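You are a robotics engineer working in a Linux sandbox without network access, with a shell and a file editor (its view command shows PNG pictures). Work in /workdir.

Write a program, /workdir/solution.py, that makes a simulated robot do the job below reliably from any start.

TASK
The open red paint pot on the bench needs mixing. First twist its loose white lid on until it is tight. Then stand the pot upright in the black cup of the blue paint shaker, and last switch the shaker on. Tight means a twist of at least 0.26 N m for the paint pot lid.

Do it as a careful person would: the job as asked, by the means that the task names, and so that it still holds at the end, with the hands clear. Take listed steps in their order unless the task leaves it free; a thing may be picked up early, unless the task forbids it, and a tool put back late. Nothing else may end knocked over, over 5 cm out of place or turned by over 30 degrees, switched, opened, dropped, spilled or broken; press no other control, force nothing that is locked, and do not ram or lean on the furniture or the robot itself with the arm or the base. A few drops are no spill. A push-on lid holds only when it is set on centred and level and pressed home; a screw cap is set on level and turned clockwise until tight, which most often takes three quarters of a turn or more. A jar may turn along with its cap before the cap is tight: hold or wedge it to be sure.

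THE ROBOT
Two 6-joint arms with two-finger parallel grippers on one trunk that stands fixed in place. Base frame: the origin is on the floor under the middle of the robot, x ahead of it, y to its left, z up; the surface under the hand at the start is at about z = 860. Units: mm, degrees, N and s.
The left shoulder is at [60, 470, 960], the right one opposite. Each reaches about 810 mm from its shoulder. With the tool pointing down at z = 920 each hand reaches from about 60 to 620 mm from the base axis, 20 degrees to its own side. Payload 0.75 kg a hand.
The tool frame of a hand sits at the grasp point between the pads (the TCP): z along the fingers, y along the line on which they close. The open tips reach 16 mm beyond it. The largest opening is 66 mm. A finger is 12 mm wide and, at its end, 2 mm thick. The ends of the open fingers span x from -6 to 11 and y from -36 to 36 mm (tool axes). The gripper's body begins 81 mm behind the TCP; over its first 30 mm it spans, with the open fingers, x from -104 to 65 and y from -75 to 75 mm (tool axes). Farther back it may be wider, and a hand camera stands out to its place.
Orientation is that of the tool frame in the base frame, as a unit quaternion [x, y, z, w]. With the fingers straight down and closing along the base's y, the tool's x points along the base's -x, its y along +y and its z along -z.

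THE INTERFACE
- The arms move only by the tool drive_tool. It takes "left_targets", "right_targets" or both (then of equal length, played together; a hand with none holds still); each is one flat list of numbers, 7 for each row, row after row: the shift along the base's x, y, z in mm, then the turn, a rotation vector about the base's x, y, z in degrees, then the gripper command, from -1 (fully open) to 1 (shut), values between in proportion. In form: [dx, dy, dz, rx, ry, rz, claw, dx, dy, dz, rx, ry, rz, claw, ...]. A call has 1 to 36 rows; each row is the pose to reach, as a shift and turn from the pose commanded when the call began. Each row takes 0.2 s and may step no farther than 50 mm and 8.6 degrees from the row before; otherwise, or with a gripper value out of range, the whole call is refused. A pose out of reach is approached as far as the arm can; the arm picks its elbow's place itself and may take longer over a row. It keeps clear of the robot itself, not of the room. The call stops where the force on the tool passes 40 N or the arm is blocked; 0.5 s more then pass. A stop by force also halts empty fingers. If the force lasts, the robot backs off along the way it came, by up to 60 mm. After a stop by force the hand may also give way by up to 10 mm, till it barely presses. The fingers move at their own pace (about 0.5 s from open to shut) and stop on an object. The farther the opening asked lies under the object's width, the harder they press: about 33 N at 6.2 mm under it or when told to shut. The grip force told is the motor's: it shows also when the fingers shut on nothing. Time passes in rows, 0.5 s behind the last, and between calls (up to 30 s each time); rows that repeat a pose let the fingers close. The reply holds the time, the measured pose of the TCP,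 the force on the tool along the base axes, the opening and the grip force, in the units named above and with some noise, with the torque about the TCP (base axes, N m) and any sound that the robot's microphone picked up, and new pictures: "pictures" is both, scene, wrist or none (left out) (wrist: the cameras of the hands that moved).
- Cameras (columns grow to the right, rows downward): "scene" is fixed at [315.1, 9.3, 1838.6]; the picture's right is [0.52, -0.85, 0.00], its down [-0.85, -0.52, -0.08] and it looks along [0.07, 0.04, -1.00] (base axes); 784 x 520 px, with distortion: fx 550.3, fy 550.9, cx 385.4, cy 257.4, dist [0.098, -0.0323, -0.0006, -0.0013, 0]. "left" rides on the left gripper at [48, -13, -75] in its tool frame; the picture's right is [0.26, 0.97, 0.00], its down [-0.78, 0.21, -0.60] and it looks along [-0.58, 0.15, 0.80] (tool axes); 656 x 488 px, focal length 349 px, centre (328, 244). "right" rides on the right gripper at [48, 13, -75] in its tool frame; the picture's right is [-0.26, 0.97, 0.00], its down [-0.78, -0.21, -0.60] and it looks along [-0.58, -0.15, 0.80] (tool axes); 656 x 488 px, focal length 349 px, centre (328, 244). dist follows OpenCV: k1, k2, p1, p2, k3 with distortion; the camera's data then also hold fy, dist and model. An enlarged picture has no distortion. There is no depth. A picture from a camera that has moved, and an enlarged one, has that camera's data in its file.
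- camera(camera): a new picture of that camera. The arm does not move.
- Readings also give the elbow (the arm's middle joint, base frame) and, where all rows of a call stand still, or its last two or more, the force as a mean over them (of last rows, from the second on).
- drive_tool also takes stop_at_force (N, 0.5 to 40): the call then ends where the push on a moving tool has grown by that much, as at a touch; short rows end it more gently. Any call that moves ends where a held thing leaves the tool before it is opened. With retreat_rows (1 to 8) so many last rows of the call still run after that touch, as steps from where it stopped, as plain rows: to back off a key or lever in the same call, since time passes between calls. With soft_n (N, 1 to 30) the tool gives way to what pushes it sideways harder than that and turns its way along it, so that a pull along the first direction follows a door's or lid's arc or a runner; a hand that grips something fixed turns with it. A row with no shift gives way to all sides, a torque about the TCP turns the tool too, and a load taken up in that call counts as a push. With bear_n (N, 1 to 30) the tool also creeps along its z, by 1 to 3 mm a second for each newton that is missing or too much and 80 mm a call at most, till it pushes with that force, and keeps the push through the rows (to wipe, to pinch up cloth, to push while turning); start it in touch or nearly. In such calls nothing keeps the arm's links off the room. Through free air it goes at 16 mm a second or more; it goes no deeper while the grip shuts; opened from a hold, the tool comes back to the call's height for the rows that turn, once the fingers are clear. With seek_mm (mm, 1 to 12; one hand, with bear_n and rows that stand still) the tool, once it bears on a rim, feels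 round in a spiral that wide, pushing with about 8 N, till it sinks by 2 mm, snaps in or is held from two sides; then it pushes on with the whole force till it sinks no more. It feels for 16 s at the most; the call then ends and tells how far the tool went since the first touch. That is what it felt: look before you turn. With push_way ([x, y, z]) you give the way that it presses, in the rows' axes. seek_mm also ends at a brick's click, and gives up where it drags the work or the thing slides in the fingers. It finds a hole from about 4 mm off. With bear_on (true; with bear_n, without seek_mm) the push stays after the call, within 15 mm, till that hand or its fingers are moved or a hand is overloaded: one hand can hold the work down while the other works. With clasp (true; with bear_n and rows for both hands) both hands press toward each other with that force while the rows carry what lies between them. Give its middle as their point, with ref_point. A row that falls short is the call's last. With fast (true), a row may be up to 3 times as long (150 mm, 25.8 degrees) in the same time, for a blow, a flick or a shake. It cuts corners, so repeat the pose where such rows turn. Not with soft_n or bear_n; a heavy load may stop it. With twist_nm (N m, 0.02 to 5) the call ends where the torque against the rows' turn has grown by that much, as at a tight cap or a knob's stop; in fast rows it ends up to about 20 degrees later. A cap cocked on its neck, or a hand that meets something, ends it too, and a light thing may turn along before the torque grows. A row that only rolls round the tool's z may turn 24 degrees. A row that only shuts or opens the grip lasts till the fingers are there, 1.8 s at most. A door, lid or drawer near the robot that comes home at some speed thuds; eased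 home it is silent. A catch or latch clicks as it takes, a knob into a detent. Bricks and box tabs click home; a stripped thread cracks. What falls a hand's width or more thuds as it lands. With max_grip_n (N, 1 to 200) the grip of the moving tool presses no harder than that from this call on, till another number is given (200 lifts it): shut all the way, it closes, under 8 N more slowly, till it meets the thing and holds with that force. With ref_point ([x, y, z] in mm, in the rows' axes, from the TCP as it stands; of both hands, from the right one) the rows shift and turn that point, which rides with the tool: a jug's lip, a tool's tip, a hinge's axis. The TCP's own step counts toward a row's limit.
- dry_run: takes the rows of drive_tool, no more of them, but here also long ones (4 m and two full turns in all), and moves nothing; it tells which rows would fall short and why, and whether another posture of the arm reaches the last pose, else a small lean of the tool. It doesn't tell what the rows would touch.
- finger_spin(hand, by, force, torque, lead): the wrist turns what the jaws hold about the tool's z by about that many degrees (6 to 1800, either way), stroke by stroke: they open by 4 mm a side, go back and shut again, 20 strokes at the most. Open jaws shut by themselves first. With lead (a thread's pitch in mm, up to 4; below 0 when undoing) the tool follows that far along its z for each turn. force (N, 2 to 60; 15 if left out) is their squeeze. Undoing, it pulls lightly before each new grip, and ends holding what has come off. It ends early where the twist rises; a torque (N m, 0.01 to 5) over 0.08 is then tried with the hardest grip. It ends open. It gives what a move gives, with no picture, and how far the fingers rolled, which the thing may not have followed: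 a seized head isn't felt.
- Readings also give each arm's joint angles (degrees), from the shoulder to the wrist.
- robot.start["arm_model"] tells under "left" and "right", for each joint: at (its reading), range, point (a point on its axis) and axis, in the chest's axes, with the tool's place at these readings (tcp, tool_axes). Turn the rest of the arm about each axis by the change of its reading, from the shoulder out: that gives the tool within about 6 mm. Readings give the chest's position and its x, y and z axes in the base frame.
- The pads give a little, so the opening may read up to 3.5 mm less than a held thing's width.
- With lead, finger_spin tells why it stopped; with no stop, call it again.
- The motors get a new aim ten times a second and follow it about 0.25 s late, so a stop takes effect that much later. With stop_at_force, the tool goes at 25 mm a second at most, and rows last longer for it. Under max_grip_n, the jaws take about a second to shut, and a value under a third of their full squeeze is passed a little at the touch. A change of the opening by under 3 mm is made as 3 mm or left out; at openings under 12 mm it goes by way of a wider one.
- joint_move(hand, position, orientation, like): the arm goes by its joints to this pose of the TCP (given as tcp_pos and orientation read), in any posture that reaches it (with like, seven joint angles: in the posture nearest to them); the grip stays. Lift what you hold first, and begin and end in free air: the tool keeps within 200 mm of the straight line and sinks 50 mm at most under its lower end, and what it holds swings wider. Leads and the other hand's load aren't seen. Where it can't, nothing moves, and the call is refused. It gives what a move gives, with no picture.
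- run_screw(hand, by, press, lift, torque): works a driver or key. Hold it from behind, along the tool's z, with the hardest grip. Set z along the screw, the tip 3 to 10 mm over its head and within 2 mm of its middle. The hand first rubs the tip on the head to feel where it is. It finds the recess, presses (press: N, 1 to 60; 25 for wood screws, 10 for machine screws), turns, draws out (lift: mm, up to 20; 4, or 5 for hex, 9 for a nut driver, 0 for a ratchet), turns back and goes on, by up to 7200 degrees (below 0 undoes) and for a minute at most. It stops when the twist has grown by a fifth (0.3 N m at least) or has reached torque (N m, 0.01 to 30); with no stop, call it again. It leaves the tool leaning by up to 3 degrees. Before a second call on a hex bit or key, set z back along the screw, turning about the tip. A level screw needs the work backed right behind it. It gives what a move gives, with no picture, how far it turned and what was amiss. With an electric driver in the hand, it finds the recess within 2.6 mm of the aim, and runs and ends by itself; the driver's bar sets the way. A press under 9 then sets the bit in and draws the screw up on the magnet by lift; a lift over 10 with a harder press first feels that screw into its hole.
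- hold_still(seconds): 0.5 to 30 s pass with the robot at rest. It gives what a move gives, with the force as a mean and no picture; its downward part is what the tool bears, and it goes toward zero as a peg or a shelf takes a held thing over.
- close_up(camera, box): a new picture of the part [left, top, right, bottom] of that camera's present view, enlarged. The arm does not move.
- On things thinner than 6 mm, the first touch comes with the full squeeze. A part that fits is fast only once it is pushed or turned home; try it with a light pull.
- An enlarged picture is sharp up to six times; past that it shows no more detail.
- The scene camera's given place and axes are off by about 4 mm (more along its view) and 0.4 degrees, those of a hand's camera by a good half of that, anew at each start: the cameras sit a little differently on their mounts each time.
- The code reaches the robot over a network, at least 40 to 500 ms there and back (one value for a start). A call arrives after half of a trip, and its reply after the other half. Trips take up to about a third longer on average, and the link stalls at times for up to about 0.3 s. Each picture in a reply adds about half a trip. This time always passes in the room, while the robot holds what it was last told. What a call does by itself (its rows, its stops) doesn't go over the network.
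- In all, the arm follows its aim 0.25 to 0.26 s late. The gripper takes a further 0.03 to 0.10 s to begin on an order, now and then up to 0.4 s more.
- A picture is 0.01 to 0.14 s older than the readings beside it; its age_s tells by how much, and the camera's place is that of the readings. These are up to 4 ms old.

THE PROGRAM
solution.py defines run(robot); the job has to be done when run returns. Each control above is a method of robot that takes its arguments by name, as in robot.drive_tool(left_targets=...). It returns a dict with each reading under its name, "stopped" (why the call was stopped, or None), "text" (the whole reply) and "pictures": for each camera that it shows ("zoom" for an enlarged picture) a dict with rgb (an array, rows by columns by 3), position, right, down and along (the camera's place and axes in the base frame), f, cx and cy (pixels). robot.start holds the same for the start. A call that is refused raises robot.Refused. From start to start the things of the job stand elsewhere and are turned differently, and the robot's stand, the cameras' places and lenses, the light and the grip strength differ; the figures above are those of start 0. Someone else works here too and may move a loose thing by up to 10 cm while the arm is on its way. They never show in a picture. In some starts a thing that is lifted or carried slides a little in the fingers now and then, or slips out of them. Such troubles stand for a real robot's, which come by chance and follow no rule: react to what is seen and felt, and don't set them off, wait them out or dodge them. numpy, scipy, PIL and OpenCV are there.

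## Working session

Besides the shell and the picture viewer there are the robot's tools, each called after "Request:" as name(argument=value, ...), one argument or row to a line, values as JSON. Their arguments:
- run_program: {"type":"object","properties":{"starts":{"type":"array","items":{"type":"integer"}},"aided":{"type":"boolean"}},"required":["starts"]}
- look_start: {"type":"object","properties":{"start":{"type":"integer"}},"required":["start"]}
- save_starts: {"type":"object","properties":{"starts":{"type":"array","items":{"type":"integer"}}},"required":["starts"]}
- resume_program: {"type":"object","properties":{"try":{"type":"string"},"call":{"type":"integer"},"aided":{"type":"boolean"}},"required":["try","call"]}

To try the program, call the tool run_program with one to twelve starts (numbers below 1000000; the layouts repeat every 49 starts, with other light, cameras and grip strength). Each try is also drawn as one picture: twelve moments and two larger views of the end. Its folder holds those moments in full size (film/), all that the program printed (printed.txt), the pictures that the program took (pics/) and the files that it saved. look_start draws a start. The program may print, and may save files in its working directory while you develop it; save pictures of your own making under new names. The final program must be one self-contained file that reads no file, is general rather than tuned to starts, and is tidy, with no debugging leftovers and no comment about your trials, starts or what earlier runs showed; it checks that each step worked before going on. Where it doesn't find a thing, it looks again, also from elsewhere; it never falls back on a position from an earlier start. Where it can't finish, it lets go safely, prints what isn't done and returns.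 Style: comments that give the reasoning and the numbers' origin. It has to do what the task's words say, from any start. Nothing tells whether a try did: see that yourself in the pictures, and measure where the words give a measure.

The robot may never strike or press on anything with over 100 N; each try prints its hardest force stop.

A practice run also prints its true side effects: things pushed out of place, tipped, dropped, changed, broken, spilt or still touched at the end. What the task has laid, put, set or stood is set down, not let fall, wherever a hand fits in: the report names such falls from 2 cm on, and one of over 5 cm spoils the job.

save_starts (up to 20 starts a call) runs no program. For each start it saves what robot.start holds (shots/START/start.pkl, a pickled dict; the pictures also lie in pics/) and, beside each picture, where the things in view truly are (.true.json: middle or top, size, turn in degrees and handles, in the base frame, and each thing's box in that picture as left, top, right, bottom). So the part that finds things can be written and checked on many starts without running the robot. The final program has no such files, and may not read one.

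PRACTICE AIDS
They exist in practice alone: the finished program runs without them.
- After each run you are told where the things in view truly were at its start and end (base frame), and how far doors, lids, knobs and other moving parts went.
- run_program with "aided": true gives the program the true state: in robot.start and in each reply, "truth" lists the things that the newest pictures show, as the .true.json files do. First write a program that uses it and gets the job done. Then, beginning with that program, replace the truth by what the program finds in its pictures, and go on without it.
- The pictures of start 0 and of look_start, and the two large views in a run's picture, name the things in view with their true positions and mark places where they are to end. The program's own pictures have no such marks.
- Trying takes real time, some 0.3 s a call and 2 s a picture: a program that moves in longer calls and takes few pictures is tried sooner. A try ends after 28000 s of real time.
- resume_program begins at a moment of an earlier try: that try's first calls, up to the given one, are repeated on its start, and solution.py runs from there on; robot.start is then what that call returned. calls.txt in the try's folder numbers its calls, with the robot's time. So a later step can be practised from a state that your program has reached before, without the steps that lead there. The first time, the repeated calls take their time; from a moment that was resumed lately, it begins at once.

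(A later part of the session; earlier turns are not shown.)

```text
truly, at the start (base frame, mm): paint pot middle [504.0, 183.0, 882.0], turned 24.0 degrees; paint shaker cup seat top [608.0, 80.0, 930.0], turned -90.0 degrees; paint shaker mode switch middle [530.0, 52.0, 887.0], turned to -0.0 degrees (shut 0.0, open 40.0); sponge middle [350.0, -530.0, 876.0]; unpainted owl figure middle [380.0, 350.0, 894.0], turned -90.0 degrees; spray booth fan switch middle [435.0, -445.0, 896.0], turned to -0.0 degrees (shut 0.0, open 40.0); paint pot lid middle [417.0, 40.0, 903.0], turned -60.0 degrees; paint pot lid middle [482.0, 130.0, 903.0], turned -85.0 degrees; paint pot lid middle [450.0, 250.0, 866.0], turned 180.0 degrees; paint pot middle [417.0, 40.0, 882.0], turned -60.0 degrees; paint pot middle [482.0, 130.0, 882.0], turned -85.0 degrees; ultrasonic cleaner start key middle [546.0, 245.0, 902.0], slid to -0.0 (shut 0.0, open 3.0); unpainted cat figure middle [350.0, -70.0, 892.0], turned -80.0 degrees; sanding block middle [540.0, -580.0, 874.0], turned -10.0 degrees; paint shaker cup middle [608.0, 80.0, 933.0], slid to -0.0 (shut 0.0, open 4.0); diorama base middle [400.0, -720.0, 866.0], turned -90.0 degrees
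truly, at the end (base frame, mm): paint pot middle [605.0, 82.0, 952.0], turned -168.0 degrees; paint shaker cup seat top [608.0, 83.0, 930.0], turned -90.0 degrees; paint shaker mode switch middle [529.0, 52.0, 899.0], turned to 39.9 degrees (shut 0.0, open 40.0); unpainted cat figure middle [350.0, -70.0, 892.0], turned -80.0 degrees; bench drill feed lever middle [551.0, 514.0, 1182.0], turned to -0.0 degrees (shut 0.0, open 60.0); bench drill power switch middle [535.0, 570.0, 1094.0], turned to -0.0 degrees (shut 0.0, open 40.0); unpainted owl figure middle [380.0, 350.0, 894.0], turned -90.0 degrees; plinth middle [370.0, 500.0, 871.0], turned -90.0 degrees; paint pot lid middle [417.0, 40.0, 903.0], turned -60.0 degrees; plinth middle [370.0, 580.0, 871.0], turned -90.0 degrees; paint pot middle [417.0, 40.0, 882.0], turned -60.0 degrees; bench drill quill middle [580.0, 570.0, 1027.0], slid to 0.0 (shut 0.0, open 56.0); bench drill chuck middle [580.0, 570.0, 992.0], turned to -0.0 degrees (shut 0.0, open 360.0); sponge middle [350.0, -530.0, 876.0]; filament spool middle [380.0, 735.0, 883.0], turned -40.0 degrees; bench drill middle [620.0, 570.0, 1010.0], turned -90.0 degrees
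truly, parts that move: paint shaker mode switch turns from 0 (shut) to 40 (open) degrees: -0 at the start, -0 to 40 on the way, 39.9 at the end; spray booth fan switch turns from 0 (shut) to 40 (open) degrees: -0 at the start, -0 to -0 on the way, -0 at the end; ultrasonic cleaner start key slides from 0 (shut) to 3 (open) mm: -0 at the start, -0 to -0 on the way, -0 at the end; paint shaker cup slides from 0 (shut) to 4 (open) mm: -0 at the start, -0 to 0.1 on the way, 0.1 at the end; bench drill quill slides from 0 (shut) to 56 (open) mm: 0 at the start, 0 to 0 on the way, 0 at the end; bench drill chuck turns from 0 (shut) to 360 (open) degrees: -0 at the start, -0 to -0 on the way, -0 at the end; spray booth turntable turns from 0 (shut) to 360 (open) degrees: 0 at the start, 0 to 0 on the way, 0 at the end; paint shaker shaft slides from -3 (shut) to 3 (open) mm: 0 at the start, 0 to 0 on the way, 0 at the end
The lid holds against a twist of 0.35 N m.
Done: the lid is tight, the pot stands in the cup and the shaker runs.

start 627: the program ran to its end; ended at 388 s after 256 calls; force stops 0; side effects: none; picture: runs/072_start627/film.png
truly, at the start (base frame, mm): paint pot middle [312.0, 68.0, 882.0], turned 25.0 degrees; paint shaker cup seat top [608.0, -20.0, 930.0], turned -90.0 degrees; paint shaker mode switch middle [530.0, -48.0, 887.0], turned to -0.0 degrees (shut 0.0, open 40.0); paint pot lid middle [365.0, -108.0, 903.0], turned -60.0 degrees; unpainted owl figure middle [380.0, 250.0, 894.0], turned -90.0 degrees; paint pot middle [365.0, -108.0, 882.0], turned -60.0 degrees; unpainted cat figure middle [350.0, -170.0, 892.0], turned -80.0 degrees; paint pot lid middle [430.0, -18.0, 903.0], turned -85.0 degrees; paint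 pot middle [430.0, -18.0, 882.0], turned -85.0 degrees; paint pot lid middle [450.0, 150.0, 866.0], turned 180.0 degrees; plinth middle [370.0, 400.0, 871.0], turned -90.0 degrees; ultrasonic cleaner start key middle [546.0, 145.0, 902.0], slid to -0.0 (shut 0.0, open 3.0); bench drill feed lever middle [551.0, 414.0, 1182.0], turned to -0.0 degrees (shut 0.0, open 60.0); plinth middle [370.0, 480.0, 871.0], turned -90.0 degrees; paint shaker cup middle [608.0, -20.0, 933.0], slid to -0.0 (shut 0.0, open 4.0); paint shaker middle [600.0, -20.0, 890.0], turned -90.0 degrees
truly, at the end (base frame, mm): paint pot middle [608.0, -18.0, 952.0], turned -145.0 degrees; paint shaker cup seat top [607.0, -19.0, 930.0], turned -91.0 degrees; paint shaker mode switch middle [528.0, -46.0, 899.0], turned to 39.9 degrees (shut 0.0, open 40.0); unpainted cat figure middle [350.0, -170.0, 892.0], turned -80.0 degrees; paint pot lid middle [365.0, -108.0, 903.0], turned -60.0 degrees; paint pot middle [365.0, -108.0, 882.0], turned -60.0 degrees; bench drill power switch middle [535.0, 470.0, 1094.0], turned to -0.0 degrees (shut 0.0, open 40.0); bench drill feed lever middle [551.0, 414.0, 1182.0], turned to -0.0 degrees (shut 0.0, open 60.0); paint pot lid middle [430.0, -18.0, 903.0], turned -85.0 degrees; paint pot middle [430.0, -18.0, 882.0], turned -85.0 degrees; plinth middle [370.0, 480.0, 871.0], turned -90.0 degrees; plinth middle [370.0, 400.0, 871.0], turned -90.0 degrees; bench drill quill middle [580.0, 470.0, 1027.0], slid to 0.0 (shut 0.0, open 56.0); filament spool middle [380.0, 635.0, 883.0], turned -40.0 degrees; unpainted owl figure middle [380.0, 250.0, 894.0], turned -90.0 degrees; bench drill chuck middle [580.0, 470.0, 992.0], turned to -0.0 degrees (shut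 0.0, open 360.0)
truly, parts that move: paint shaker mode switch turns from 0 (shut) to 40 (open) degrees: -0 at the start, -0 to 40 on the way, 39.9 at the end; ultrasonic cleaner start key slides from 0 (shut) to 3 (open) mm: -0 at the start, -0 to -0 on the way, -0 at the end; bench drill feed lever turns from 0 (shut) to 60 (open) degrees: -0 at the start, -0 to -0 on the way, -0 at the end; paint shaker cup slides from 0 (shut) to 4 (open) mm: -0 at the start, -0 to 0.1 on the way, 0 at the end; spray booth fan switch turns from 0 (shut) to 40 (open) degrees: -0 at the start, -0 to -0 on the way, -0 at the end; bench drill quill slides from 0 (shut) to 56 (open) mm: 0 at the start, 0 to 0 on the way, 0 at the end; bench drill chuck turns from 0 (shut) to 360 (open) degrees: -0 at the start, -0 to -0 on the way, -0 at the end; spray booth turntable turns from 0 (shut) to 360 (open) degrees: 0 at the start, 0 to 0 on the way, 0 at the end
The lid holds against a twist of 0.38 N m.
Done: the lid is tight, the pot stands in the cup and the shaker runs.

start 613: the program ran to its end; ended at 376 s after 237 calls; force stops 0; side effects: none; picture: runs/072_start613/film.png
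truly, at the start (base frame, mm): paint pot middle [503.0, 133.0, 882.0], turned -18.0 degrees; paint shaker cup seat top [658.0, 30.0, 930.0], turned -90.0 degrees; paint shaker mode switch middle [580.0, 2.0, 887.0], turned to -0.0 degrees (shut 0.0, open 40.0); paint pot lid middle [415.0, -58.0, 903.0], turned -60.0 degrees; unpainted cat figure middle [400.0, -120.0, 892.0], turned -80.0 degrees; paint pot middle [415.0, -58.0, 882.0], turned -60.0 degrees; unpainted owl figure middle [430.0, 300.0, 894.0], turned -90.0 degrees; paint pot lid middle [480.0, 32.0, 903.0], turned -85.0 degrees; paint pot lid middle [500.0, 200.0, 866.0], turned 180.0 degrees; paint pot middle [480.0, 32.0, 882.0], turned -85.0 degrees; ultrasonic cleaner start key middle [596.0, 195.0, 902.0], slid to -0.0 (shut 0.0, open 3.0); plinth middle [420.0, 450.0, 871.0], turned -90.0 degrees; plinth middle [420.0, 530.0, 871.0], turned -90.0 degrees; bench drill power switch middle [585.0, 520.0, 1094.0], turned to -0.0 degrees (shut 0.0, open 40.0); paint shaker cup middle [658.0, 30.0, 933.0], slid to -0.0 (shut 0.0, open 4.0); paint shaker middle [650.0, 30.0, 890.0], turned -90.0 degrees
truly, at the end (base frame, mm): paint pot middle [658.0, 29.0, 952.0], turned 25.0 degrees; paint shaker cup seat top [658.0, 27.0, 930.0], turned -90.0 degrees; paint shaker mode switch middle [579.0, 2.0, 899.0], turned to 39.9 degrees (shut 0.0, open 40.0); unpainted cat figure middle [400.0, -120.0, 892.0], turned -80.0 degrees; paint pot lid middle [415.0, -58.0, 903.0], turned -60.0 degrees; paint pot middle [415.0, -58.0, 882.0], turned -60.0 degrees; bench drill power switch middle [585.0, 520.0, 1094.0], turned to -0.0 degrees (shut 0.0, open 40.0); plinth middle [420.0, 450.0, 871.0], turned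 -90.0 degrees; plinth middle [420.0, 530.0, 871.0], turned -90.0 degrees; paint pot lid middle [480.0, 32.0, 903.0], turned -85.0 degrees; unpainted owl figure middle [430.0, 300.0, 894.0], turned -90.0 degrees; paint pot middle [480.0, 32.0, 882.0], turned -85.0 degrees; filament spool middle [430.0, 685.0, 883.0], turned -40.0 degrees; bench drill quill middle [630.0, 520.0, 1027.0], slid to 0.0 (shut 0.0, open 56.0); bench drill chuck middle [630.0, 520.0, 992.0], turned to -0.0 degrees (shut 0.0, open 360.0); bench drill bit middle [630.0, 520.0, 962.0], slid to -0.0 (shut 0.0, open 14.0)
truly, parts that move: paint shaker mode switch turns from 0 (shut) to 40 (open) degrees: -0 at the start, -0 to 40 on the way, 39.9 at the end; ultrasonic cleaner start key slides from 0 (shut) to 3 (open) mm: -0 at the start, -0 to -0 on the way, -0 at the end; bench drill power switch turns from 0 (shut) to 40 (open) degrees: -0 at the start, -0 to -0 on the way, -0 at the end; paint shaker cup slides from 0 (shut) to 4 (open) mm: -0 at the start, -0 to 0.1 on the way, -0 at the end; bench drill quill slides from 0 (shut) to 56 (open) mm: 0 at the start, 0 to 0 on the way, 0 at the end; bench drill chuck turns from 0 (shut) to 360 (open) degrees: -0 at the start, -0 to -0 on the way, -0 at the end; bench drill bit slides from 0 (shut) to 14 (open) mm: -0 at the start, -0 to -0 on the way, -0 at the end; spray booth turntable turns from 0 (shut) to 360 (open) degrees: 0 at the start, 0 to 0 on the way, 0 at the end
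The lid holds against a twist of 0.34 N m.
Done: the lid is tight, the pot stands in the cup and the shaker runs.

start 686: the program ran to its end; ended at 470 s after 271 calls; force stops 0; side effects: none; picture: runs/072_start686/film.png
truly, at the start (base frame, mm): paint pot middle [321.0, 74.0, 882.0], turned -69.0 degrees; paint shaker cup seat top [608.0, 30.0, 930.0], turned -90.0 degrees; paint shaker mode switch middle [530.0, 2.0, 887.0], turned to -0.0 degrees (shut 0.0, open 40.0); paint pot lid middle [332.0, -10.0, 903.0], turned -60.0 degrees; unpainted cat figure middle [350.0, -120.0, 892.0], turned -80.0 degrees; paint pot middle [332.0, -10.0, 882.0], turned -60.0 degrees; paint pot lid middle [397.0, 80.0, 903.0], turned -85.0 degrees; unpainted owl figure middle [380.0, 300.0, 894.0], turned -90.0 degrees; paint pot middle [397.0, 80.0, 882.0], turned -85.0 degrees; paint pot lid middle [450.0, 200.0, 866.0], turned 180.0 degrees; ultrasonic cleaner start key middle [546.0, 195.0, 902.0], slid to -0.0 (shut 0.0, open 3.0); plinth middle [370.0, 450.0, 871.0], turned -90.0 degrees; paint shaker cup middle [608.0, 30.0, 933.0], slid to -0.0 (shut 0.0, open 4.0); paint shaker middle [600.0, 30.0, 890.0], turned -90.0 degrees; cleaner tank middle [665.0, 250.0, 955.0], turned -180.0 degrees; ultrasonic cleaner middle [650.0, 250.0, 895.0], turned -90.0 degrees
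truly, at the end (base frame, mm): paint pot middle [605.0, 31.0, 952.0], turned 124.0 degrees; paint shaker cup seat top [608.0, 33.0, 930.0], turned -90.0 degrees; paint shaker mode switch middle [530.0, 2.0, 899.0], turned to 39.9 degrees (shut 0.0, open 40.0); unpainted cat figure middle [350.0, -120.0, 892.0], turned -80.0 degrees; paint pot lid middle [332.0, -10.0, 903.0], turned -60.0 degrees; bench drill feed lever middle [551.0, 464.0, 1182.0], turned to -0.0 degrees (shut 0.0, open 60.0); bench drill power switch middle [535.0, 520.0, 1094.0], turned to -0.0 degrees (shut 0.0, open 40.0); paint pot middle [332.0, -10.0, 882.0], turned -60.0 degrees; plinth middle [370.0, 450.0, 871.0], turned -90.0 degrees; plinth middle [370.0, 530.0, 871.0], turned -90.0 degrees; unpainted owl figure middle [380.0, 300.0, 894.0], turned -90.0 degrees; bench drill quill middle [580.0, 520.0, 1027.0], slid to 0.0 (shut 0.0, open 56.0); paint pot lid middle [397.0, 80.0, 903.0], turned -85.0 degrees; spray booth turntable middle [560.0, -311.0, 880.0], turned to 0.0 degrees (shut 0.0, open 360.0); paint pot middle [397.0, 80.0, 882.0], turned -85.0 degrees; bench drill chuck middle [580.0, 520.0, 992.0], turned to -0.0 degrees (shut 0.0, open 360.0)
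truly, parts that move: paint shaker mode switch turns from 0 (shut) to 40 (open) degrees: -0 at the start, -0 to 40 on the way, 39.9 at the end; ultrasonic cleaner start key slides from 0 (shut) to 3 (open) mm: -0 at the start, -0 to -0 on the way, -0 at the end; paint shaker cup slides from 0 (shut) to 4 (open) mm: -0 at the start, -0 to 0.1 on the way, 0 at the end; spray booth fan switch turns from 0 (shut) to 40 (open) degrees: -0 at the start, -0 to -0 on the way, -0 at the end; bench drill quill slides from 0 (shut) to 56 (open) mm: 0 at the start, 0 to 0 on the way, 0 at the end; spray booth turntable turns from 0 (shut) to 360 (open) degrees: 0 at the start, 0 to 0 on the way, 0 at the end; paint shaker shaft slides from -3 (shut) to 3 (open) mm: 0 at the start, -3 to 2.7 on the way, 2 at the end; figure bench second top drawer slides from 0 (shut) to 400 (open) mm: 0 at the start, 0 to 0 on the way, 0 at the end
The lid holds against a twist of 0.34 N m.
Done: the lid is tight, the pot stands in the cup and the shaker runs.

start 690: the program ran to its end; ended at 310 s after 236 calls; force stops 0; side effects: none; picture: runs/072_start690/film.png
truly, at the start (base frame, mm): paint pot middle [303.0, 39.0, 882.0], turned -25.0 degrees; paint shaker cup seat top [608.0, -20.0, 930.0], turned -90.0 degrees; paint shaker mode switch middle [530.0, -48.0, 887.0], turned to -0.0 degrees (shut 0.0, open 40.0); paint pot lid middle [331.0, -60.0, 903.0], turned -60.0 degrees; paint pot middle [331.0, -60.0, 882.0], turned -60.0 degrees; unpainted cat figure middle [350.0, -170.0, 892.0], turned -80.0 degrees; paint pot lid middle [396.0, 30.0, 903.0], turned -85.0 degrees; paint pot middle [396.0, 30.0, 882.0], turned -85.0 degrees; unpainted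 owl figure middle [380.0, 250.0, 894.0], turned -90.0 degrees; paint pot lid middle [450.0, 150.0, 866.0], turned 180.0 degrees; ultrasonic cleaner start key middle [546.0, 145.0, 902.0], slid to -0.0 (shut 0.0, open 3.0); plinth middle [370.0, 400.0, 871.0], turned -90.0 degrees; paint shaker cup middle [608.0, -20.0, 933.0], slid to -0.0 (shut 0.0, open 4.0); paint shaker middle [600.0, -20.0, 890.0], turned -90.0 degrees; bench drill feed lever middle [551.0, 414.0, 1182.0], turned to -0.0 degrees (shut 0.0, open 60.0); cleaner tank middle [665.0, 200.0, 955.0], turned 180.0 degrees
truly, at the end (base frame, mm): paint pot middle [607.0, -20.0, 952.0], turned 169.0 degrees; paint shaker cup seat top [608.0, -22.0, 930.0], turned -90.0 degrees; paint shaker mode switch middle [529.0, -48.0, 899.0], turned to 39.9 degrees (shut 0.0, open 40.0); unpainted cat figure middle [350.0, -170.0, 892.0], turned -80.0 degrees; paint pot lid middle [331.0, -60.0, 903.0], turned -60.0 degrees; paint pot middle [331.0, -60.0, 882.0], turned -60.0 degrees; bench drill power switch middle [535.0, 470.0, 1094.0], turned to -0.0 degrees (shut 0.0, open 40.0); bench drill feed lever middle [551.0, 414.0, 1182.0], turned to -0.0 degrees (shut 0.0, open 60.0); plinth middle [370.0, 480.0, 871.0], turned -90.0 degrees; paint pot lid middle [396.0, 30.0, 903.0], turned -85.0 degrees; plinth middle [370.0, 400.0, 871.0], turned -90.0 degrees; paint pot middle [396.0, 30.0, 882.0], turned -85.0 degrees; filament spool middle [380.0, 635.0, 883.0], turned -40.0 degrees; bench drill quill middle [580.0, 470.0, 1027.0], slid to 0.0 (shut 0.0, open 56.0); unpainted owl figure middle [380.0, 250.0, 894.0], turned -90.0 degrees; bench drill chuck middle [580.0, 470.0, 992.0], turned to -0.0 degrees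 (shut 0.0, open 360.0)
truly, parts that move: paint shaker mode switch turns from 0 (shut) to 40 (open) degrees: -0 at the start, -0 to 40 on the way, 39.9 at the end; ultrasonic cleaner start key slides from 0 (shut) to 3 (open) mm: -0 at the start, -0 to -0 on the way, -0 at the end; paint shaker cup slides from 0 (shut) to 4 (open) mm: -0 at the start, -0 to 0.2 on the way, 0.1 at the end; bench drill feed lever turns from 0 (shut) to 60 (open) degrees: -0 at the start, -0 to -0 on the way, -0 at the end; spray booth fan switch turns from 0 (shut) to 40 (open) degrees: -0 at the start, -0 to -0 on the way, -0 at the end; bench drill power switch turns from 0 (shut) to 40 (open) degrees: -0 at the start, -0 to -0 on the way, -0 at the end; bench drill quill slides from 0 (shut) to 56 (open) mm: 0 at the start, 0 to 0 on the way, 0 at the end; bench drill chuck turns from 0 (shut) to 360 (open) degrees: -0 at the start, -0 to -0 on the way, -0 at the end
The lid holds against a twist of 0.43 N m.
Done: the lid is tight, the pot stands in the cup and the shaker runs.

start 693: the program ran to its end; ended at 331 s after 229 calls; force stops 0; side effects: none; picture: runs/072_start693/film.png
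truly, at the start (base frame, mm): paint pot middle [381.0, 144.0, 882.0], turned -100.0 degrees; paint shaker cup seat top [608.0, 30.0, 930.0], turned -90.0 degrees; paint shaker mode switch middle [530.0, 2.0, 887.0], turned to -0.0 degrees (shut 0.0, open 40.0); paint pot lid middle [365.0, 58.0, 903.0], turned -60.0 degrees; unpainted cat figure middle [350.0, -120.0, 892.0], turned -80.0 degrees; unpainted owl figure middle [380.0, 300.0, 894.0], turned -90.0 degrees; paint pot lid middle [430.0, 148.0, 903.0], turned -85.0 degrees; paint pot middle [365.0, 58.0, 882.0], turned -60.0 degrees; paint pot middle [430.0, 148.0, 882.0], turned -85.0 degrees; paint pot lid middle [450.0, 200.0, 866.0], turned 180.0 degrees; ultrasonic cleaner start key middle [546.0, 195.0, 902.0], slid to -0.0 (shut 0.0, open 3.0); plinth middle [370.0, 450.0, 871.0], turned -90.0 degrees; paint shaker cup middle [608.0, 30.0, 933.0], slid to -0.0 (shut 0.0, open 4.0); bench drill feed lever middle [551.0, 464.0, 1182.0], turned to -0.0 degrees (shut 0.0, open 60.0); paint shaker middle [600.0, 30.0, 890.0], turned -90.0 degrees; plinth middle [370.0, 530.0, 871.0], turned -90.0 degrees
truly, at the end (base frame, mm): paint pot middle [606.0, 37.0, 952.0], turned 69.0 degrees; paint shaker cup seat top [607.0, 33.0, 930.0], turned -91.0 degrees; paint shaker mode switch middle [529.0, 4.0, 899.0], turned to 39.9 degrees (shut 0.0, open 40.0); unpainted cat figure middle [350.0, -120.0, 892.0], turned -80.0 degrees; bench drill feed lever middle [551.0, 464.0, 1182.0], turned to -0.0 degrees (shut 0.0, open 60.0); bench drill power switch middle [535.0, 520.0, 1094.0], turned to -0.0 degrees (shut 0.0, open 40.0); plinth middle [370.0, 450.0, 871.0], turned -90.0 degrees; plinth middle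 [370.0, 530.0, 871.0], turned -90.0 degrees; paint pot lid middle [365.0, 58.0, 903.0], turned -60.0 degrees; unpainted owl figure middle [380.0, 300.0, 894.0], turned -90.0 degrees; paint pot middle [365.0, 58.0, 882.0], turned -60.0 degrees; bench drill quill middle [580.0, 520.0, 1027.0], slid to 0.0 (shut 0.0, open 56.0); bench drill chuck middle [580.0, 520.0, 992.0], turned to -0.0 degrees (shut 0.0, open 360.0); filament spool middle [380.0, 685.0, 883.0], turned -40.0 degrees; spray booth fan switch middle [435.0, -495.0, 896.0], turned to -0.0 degrees (shut 0.0, open 40.0); paint pot lid middle [606.0, 37.0, 973.0], turned 107.0 degrees
truly, parts that move: paint shaker mode switch turns from 0 (shut) to 40 (open) degrees: -0 at the start, -0 to 40 on the way, 39.9 at the end; ultrasonic cleaner start key slides from 0 (shut) to 3 (open) mm: -0 at the start, -0 to -0 on the way, -0 at the end; paint shaker cup slides from 0 (shut) to 4 (open) mm: -0 at the start, -0 to 0.1 on the way, 0.1 at the end; bench drill feed lever turns from 0 (shut) to 60 (open) degrees: -0 at the start, -0 to -0 on the way, -0 at the end; spray booth fan switch turns from 0 (shut) to 40 (open) degrees: -0 at the start, -0 to -0 on the way, -0 at the end; spray booth turntable turns from 0 (shut) to 360 (open) degrees: 0 at the start, 0 to 0 on the way, 0 at the end; paint shaker shaft slides from -3 (shut) to 3 (open) mm: 0 at the start, -2.9 to 2.9 on the way, 1.2 at the end; bench drill quill slides from 0 (shut) to 56 (open) mm: 0 at the start, 0 to 0 on the way, 0 at the end
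The lid holds against a twist of 0.38 N m.
Done: the lid is tight, the pot stands in the cup and the shaker runs.

start 696: the program ran to its end; ended at 326 s after 248 calls; force stops 0; side effects: none; picture: runs/072_start696/film.png
truly, at the start (base frame, mm): paint pot middle [428.0, 97.0, 882.0], turned 63.0 degrees; paint shaker cup seat top [608.0, 30.0, 930.0], turned -90.0 degrees; paint shaker mode switch middle [530.0, 2.0, 887.0], turned to -0.0 degrees (shut 0.0, open 40.0); unpainted cat figure middle [350.0, -120.0, 892.0], turned -80.0 degrees; unpainted owl figure middle [380.0, 300.0, 894.0], turned -90.0 degrees; paint pot lid middle [365.0, -179.0, 903.0], turned -60.0 degrees; paint pot lid middle [430.0, -89.0, 903.0], turned -85.0 degrees; paint pot middle [365.0, -179.0, 882.0], turned -60.0 degrees; paint pot middle [430.0, -89.0, 882.0], turned -85.0 degrees; paint pot lid middle [450.0, 200.0, 866.0], turned 180.0 degrees; ultrasonic cleaner start key middle [546.0, 195.0, 902.0], slid to -0.0 (shut 0.0, open 3.0); plinth middle [370.0, 450.0, 871.0], turned -90.0 degrees; bench drill feed lever middle [551.0, 464.0, 1182.0], turned to -0.0 degrees (shut 0.0, open 60.0); paint shaker cup middle [608.0, 30.0, 933.0], slid to -0.0 (shut 0.0, open 4.0); paint shaker middle [600.0, 30.0, 890.0], turned -90.0 degrees; cleaner tank middle [665.0, 250.0, 955.0], turned -180.0 degrees
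truly, at the end (base frame, mm): paint pot middle [607.0, 36.0, 952.0], turned -120.0 degrees; paint shaker cup seat top [608.0, 33.0, 930.0], turned -90.0 degrees; paint shaker mode switch middle [529.0, 2.0, 899.0], turned to 39.9 degrees (shut 0.0, open 40.0); paint pot lid middle [365.0, -179.0, 903.0], turned -60.0 degrees; unpainted cat figure middle [350.0, -120.0, 892.0], turned -80.0 degrees; paint pot middle [365.0, -179.0, 882.0], turned -60.0 degrees; paint pot lid middle [430.0, -89.0, 903.0], turned -85.0 degrees; paint pot middle [430.0, -89.0, 882.0], turned -85.0 degrees; bench drill feed lever middle [551.0, 464.0, 1182.0], turned to -0.0 degrees (shut 0.0, open 60.0); bench drill power switch middle [535.0, 520.0, 1094.0], turned to -0.0 degrees (shut 0.0, open 40.0); plinth middle [370.0, 450.0, 871.0], turned -90.0 degrees; plinth middle [370.0, 530.0, 871.0], turned -90.0 degrees; unpainted owl figure middle [380.0, 300.0, 894.0], turned -90.0 degrees; bench drill quill middle [580.0, 520.0, 1027.0], slid to 0.0 (shut 0.0, open 56.0); bench drill chuck middle [580.0, 520.0, 992.0], turned to -0.0 degrees (shut 0.0, open 360.0); filament spool middle [380.0, 685.0, 883.0], turned -40.0 degrees
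truly, parts that move: paint shaker mode switch turns from 0 (shut) to 40 (open) degrees: -0 at the start, -0 to 40 on the way, 39.9 at the end; ultrasonic cleaner start key slides from 0 (shut) to 3 (open) mm: -0 at the start, -0 to -0 on the way, -0 at the end; bench drill feed lever turns from 0 (shut) to 60 (open) degrees: -0 at the start, -0 to -0 on the way, -0 at the end; paint shaker cup slides from 0 (shut) to 4 (open) mm: -0 at the start, -0 to -0 on the way, 0 at the end; bench drill quill slides from 0 (shut) to 56 (open) mm: 0 at the start, 0 to 0 on the way, 0 at the end; bench drill chuck turns from 0 (shut) to 360 (open) degrees: -0 at the start, -0 to -0 on the way, -0 at the end; bench drill bit slides from 0 (shut) to 14 (open) mm: -0 at the start, -0 to -0 on the way, -0 at the end; spray booth turntable turns from 0 (shut) to 360 (open) degrees: 0 at the start, 0 to 0 on the way, 0 at the end
The lid holds against a twist of 0.41 N m.
Done: the lid is tight, the pot stands in the cup and the shaker runs.

start 699: the program ran to its end; ended at 325 s after 244 calls; force stops 0; side effects: none; picture: runs/072_start699/film.png
truly, at the start (base frame, mm): paint pot middle [374.0, 213.0, 882.0], turned 88.0 degrees; paint shaker cup seat top [658.0, 30.0, 930.0], turned -90.0 degrees; paint shaker mode switch middle [580.0, 2.0, 887.0], turned to -0.0 degrees (shut 0.0, open 40.0); unpainted owl figure middle [430.0, 300.0, 894.0], turned -90.0 degrees; sponge middle [400.0, -580.0, 876.0]; spray booth fan switch middle [485.0, -495.0, 896.0], turned to -0.0 degrees (shut 0.0, open 40.0); paint pot lid middle [480.0, 138.0, 903.0], turned -85.0 degrees; paint pot lid middle [415.0, 48.0, 903.0], turned -60.0 degrees; paint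 pot middle [480.0, 138.0, 882.0], turned -85.0 degrees; paint pot middle [415.0, 48.0, 882.0], turned -60.0 degrees; paint pot lid middle [500.0, 200.0, 866.0], turned 180.0 degrees; plinth middle [420.0, 450.0, 871.0], turned -90.0 degrees; ultrasonic cleaner start key middle [596.0, 195.0, 902.0], slid to -0.0 (shut 0.0, open 3.0); sanding block middle [590.0, -630.0, 874.0], turned -10.0 degrees; diorama base middle [450.0, -770.0, 866.0], turned -90.0 degrees; spray booth turntable middle [610.0, -311.0, 880.0], turned to 0.0 degrees (shut 0.0, open 360.0)
truly, at the end (base frame, mm): paint pot middle [657.0, 25.0, 952.0], turned -110.0 degrees; paint shaker cup seat top [658.0, 27.0, 930.0], turned -90.0 degrees; paint shaker mode switch middle [580.0, 2.0, 899.0], turned to 39.9 degrees (shut 0.0, open 40.0); unpainted cat figure middle [400.0, -120.0, 892.0], turned -80.0 degrees; paint pot lid middle [415.0, 48.0, 903.0], turned -60.0 degrees; bench drill power switch middle [585.0, 520.0, 1094.0], turned to -0.0 degrees (shut 0.0, open 40.0); plinth middle [420.0, 450.0, 871.0], turned -90.0 degrees; bench drill feed lever middle [601.0, 464.0, 1182.0], turned to -0.0 degrees (shut 0.0, open 60.0); plinth middle [420.0, 530.0, 871.0], turned -90.0 degrees; paint pot middle [415.0, 48.0, 882.0], turned -60.0 degrees; unpainted owl figure middle [430.0, 300.0, 894.0], turned -90.0 degrees; filament spool middle [430.0, 685.0, 883.0], turned -40.0 degrees; bench drill quill middle [630.0, 520.0, 1027.0], slid to 0.0 (shut 0.0, open 56.0); spray booth turntable middle [610.0, -311.0, 880.0], turned to 0.0 degrees (shut 0.0, open 360.0); spray booth fan switch middle [485.0, -495.0, 896.0], turned to -0.0 degrees (shut 0.0, open 40.0); bench drill chuck middle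 [630.0, 520.0, 992.0], turned to -0.0 degrees (shut 0.0, open 360.0)
truly, parts that move: paint shaker mode switch turns from 0 (shut) to 40 (open) degrees: -0 at the start, -0 to 40 on the way, 39.9 at the end; spray booth fan switch turns from 0 (shut) to 40 (open) degrees: -0 at the start, -0 to -0 on the way, -0 at the end; ultrasonic cleaner start key slides from 0 (shut) to 3 (open) mm: -0 at the start, -0 to -0 on the way, -0 at the end; spray booth turntable turns from 0 (shut) to 360 (open) degrees: 0 at the start, 0 to 0 on the way, 0 at the end; bench drill quill slides from 0 (shut) to 56 (open) mm: 0 at the start, 0 to 0 on the way, 0 at the end; bench drill chuck turns from 0 (shut) to 360 (open) degrees: -0 at the start, -0 to -0 on the way, -0 at the end; bench drill bit slides from 0 (shut) to 14 (open) mm: -0 at the start, -0 to -0 on the way, -0 at the end; paint shaker cup slides from 0 (shut) to 4 (open) mm: -0 at the start, -0 to 0.2 on the way, 0 at the end
The lid holds against a twist of 0.37 N m.
Done: the lid is tight, the pot stands in the cup and the shaker runs.

start 730: the program ran to its end; ended at 329 s after 239 calls; force stops 0; side effects: none; picture: runs/072_start730/film.png
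truly, at the start (base frame, mm): paint pot middle [323.0, 206.0, 882.0], turned -126.0 degrees; paint shaker cup seat top [608.0, 30.0, 930.0], turned -90.0 degrees; paint shaker mode switch middle [530.0, 2.0, 887.0], turned to -0.0 degrees (shut 0.0, open 40.0); unpainted owl figure middle [380.0, 300.0, 894.0], turned -90.0 degrees; spray booth fan switch middle [435.0, -495.0, 896.0], turned to -0.0 degrees (shut 0.0, open 40.0); paint pot lid middle [450.0, 200.0, 866.0], turned 180.0 degrees; plinth middle [370.0, 450.0, 871.0], turned -90.0 degrees; paint pot lid middle [400.0, 80.0, 903.0], turned -85.0 degrees; sponge middle [350.0, -580.0, 876.0]; paint pot middle [400.0, 80.0, 882.0], turned -85.0 degrees; ultrasonic cleaner start key middle [546.0, 195.0, 902.0], slid to -0.0 (shut 0.0, open 3.0); plinth middle [370.0, 530.0, 871.0], turned -90.0 degrees; paint pot lid middle [335.0, -10.0, 903.0], turned -60.0 degrees; bench drill quill middle [580.0, 520.0, 1027.0], slid to 0.0 (shut 0.0, open 56.0); paint pot middle [335.0, -10.0, 882.0], turned -60.0 degrees; bench drill chuck middle [580.0, 520.0, 992.0], turned to -0.0 degrees (shut 0.0, open 360.0)
truly, at the end (base frame, mm): paint pot middle [609.0, 31.0, 952.0], turned 58.0 degrees; paint shaker cup seat top [608.0, 30.0, 930.0], turned -90.0 degrees; paint shaker mode switch middle [529.0, 3.0, 899.0], turned to 39.9 degrees (shut 0.0, open 40.0); unpainted cat figure middle [350.0, -120.0, 892.0], turned -80.0 degrees; paint pot lid middle [335.0, -10.0, 903.0], turned -60.0 degrees; bench drill feed lever middle [551.0, 464.0, 1182.0], turned to -0.0 degrees (shut 0.0, open 60.0); bench drill power switch middle [535.0, 520.0, 1094.0], turned to -0.0 degrees (shut 0.0, open 40.0); paint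 pot middle [335.0, -10.0, 882.0], turned -60.0 degrees; plinth middle [370.0, 450.0, 871.0], turned -90.0 degrees; plinth middle [370.0, 530.0, 871.0], turned -90.0 degrees; unpainted owl figure middle [380.0, 300.0, 894.0], turned -90.0 degrees; bench drill quill middle [580.0, 520.0, 1027.0], slid to 0.0 (shut 0.0, open 56.0); paint pot lid middle [400.0, 80.0, 903.0], turned -85.0 degrees; bench drill chuck middle [580.0, 520.0, 992.0], turned to -0.0 degrees (shut 0.0, open 360.0); spray booth turntable middle [560.0, -311.0, 880.0], turned to 0.0 degrees (shut 0.0, open 360.0); filament spool middle [380.0, 685.0, 883.0], turned -40.0 degrees
truly, parts that move: paint shaker mode switch turns from 0 (shut) to 40 (open) degrees: -0 at the start, -0 to 40 on the way, 39.9 at the end; spray booth fan switch turns from 0 (shut) to 40 (open) degrees: -0 at the start, -0 to -0 on the way, -0 at the end; ultrasonic cleaner start key slides from 0 (shut) to 3 (open) mm: -0 at the start, -0 to -0 on the way, -0 at the end; bench drill quill slides from 0 (shut) to 56 (open) mm: 0 at the start, 0 to 0 on the way, 0 at the end; bench drill chuck turns from 0 (shut) to 360 (open) degrees: -0 at the start, -0 to -0 on the way, -0 at the end; bench drill bit slides from 0 (shut) to 14 (open) mm: -0 at the start, -0 to -0 on the way, -0 at the end; spray booth turntable turns from 0 (shut) to 360 (open) degrees: 0 at the start, 0 to 0 on the way, 0 at the end; paint shaker cup slides from 0 (shut) to 4 (open) mm: -0 at the start, -0 to 0.1 on the way, 0.1 at the end
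The lid holds against a twist of 0.34 N m.
Done: the lid is tight, the pot stands in the cup and the shaker runs.
```

```bash
cd /workdir && md5sum solution.py solution_final_candidate.py && wc -l solution.py && ls runs | tail -15 && python3 -m py_compile solution.py && grep -n -i -E "open\(|pickle|imwrite|\.save\(|truth|start [0-9]+|debug|trial" solution.py
```

```text
450f864f0958ba74e314dcff66f7e9ea  solution.py
450f864f0958ba74e314dcff66f7e9ea  solution_final_candidate.py
1289 solution.py
071_start39
071_start46
071_start527
072_start603
072_start607
072_start613
072_start619
072_start625
072_start627
072_start686
072_start690
072_start693
072_start696
072_start699
072_start730
```

View /workdir/runs/072_start603/film.png

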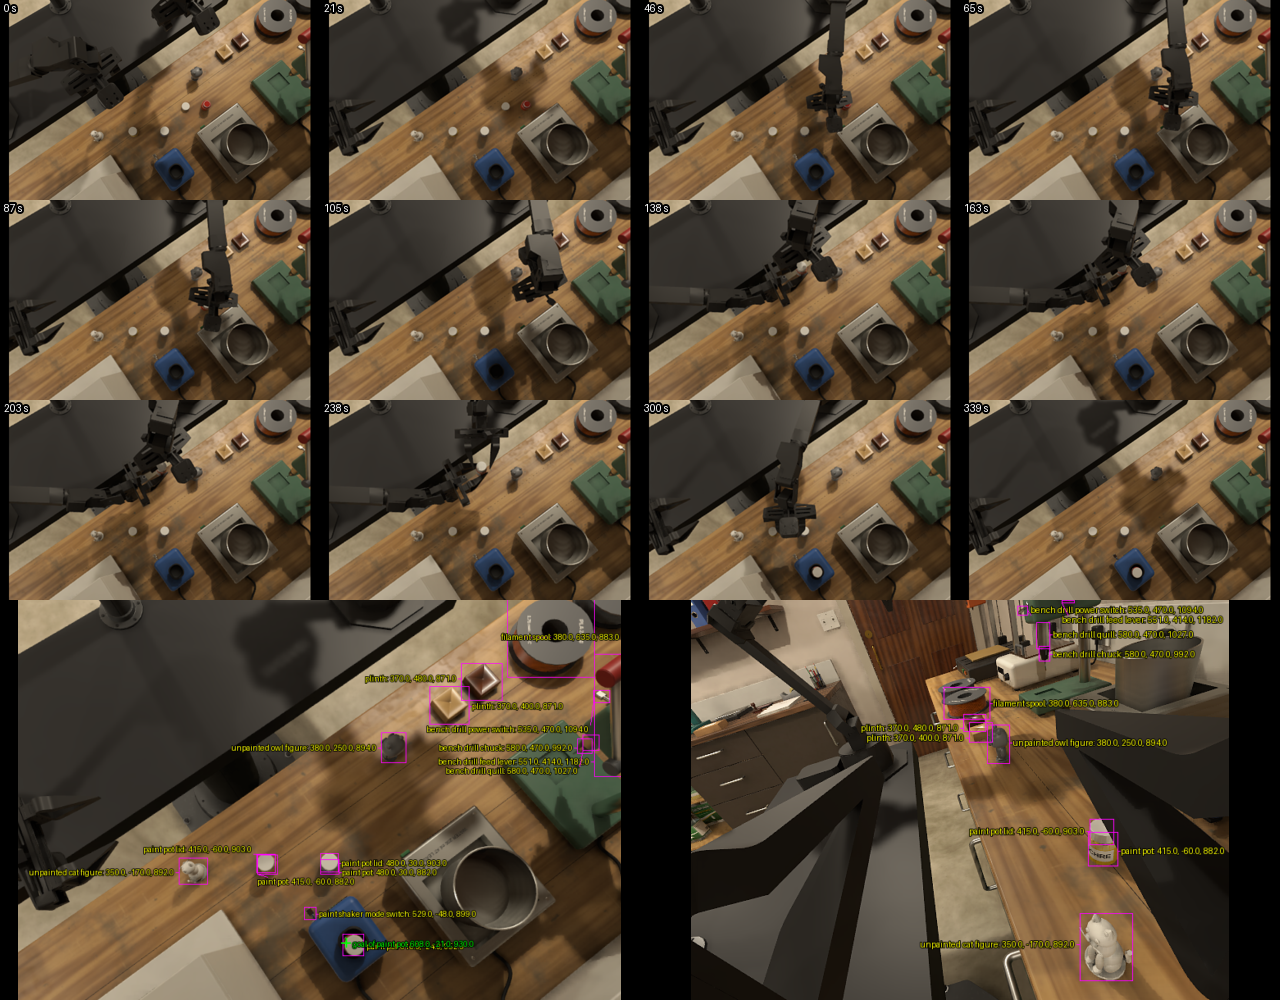

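```bash
cd /workdir && for d in runs/072_*; do echo "== $d"; tail -n 6 $d/printed.txt; done
```

```text
== runs/072_start603
The lid holds against a twist of 0.36 N m.
Done: the lid is tight, the pot stands in the cup and the shaker runs.
== runs/072_start607
The lid holds against a twist of 0.35 N m.
Done: the lid is tight, the pot stands in the cup and the shaker runs.
== runs/072_start613
The lid holds against a twist of 0.34 N m.
Done: the lid is tight, the pot stands in the cup and the shaker runs.
== runs/072_start619
The lid holds against a twist of 0.36 N m.
Done: the lid is tight, the pot stands in the cup and the shaker runs.
== runs/072_start625
The lid holds against a twist of 0.35 N m.
Done: the lid is tight, the pot stands in the cup and the shaker runs.
== runs/072_start627
The lid holds against a twist of 0.38 N m.
Done: the lid is tight, the pot stands in the cup and the shaker runs.
== runs/072_start686
The lid holds against a twist of 0.34 N m.
Done: the lid is tight, the pot stands in the cup and the shaker runs.
== runs/072_start690
The lid holds against a twist of 0.43 N m.
Done: the lid is tight, the pot stands in the cup and the shaker runs.
== runs/072_start693
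The lid holds against a twist of 0.38 N m.
Done: the lid is tight, the pot stands in the cup and the shaker runs.
== runs/072_start696
The lid holds against a twist of 0.41 N m.
Done: the lid is tight, the pot stands in the cup and the shaker runs.
== runs/072_start699
The lid holds against a twist of 0.37 N m.
Done: the lid is tight, the pot stands in the cup and the shaker runs.
== runs/072_start730
The lid holds against a twist of 0.34 N m.
Done: the lid is tight, the pot stands in the cup and the shaker runs.
```

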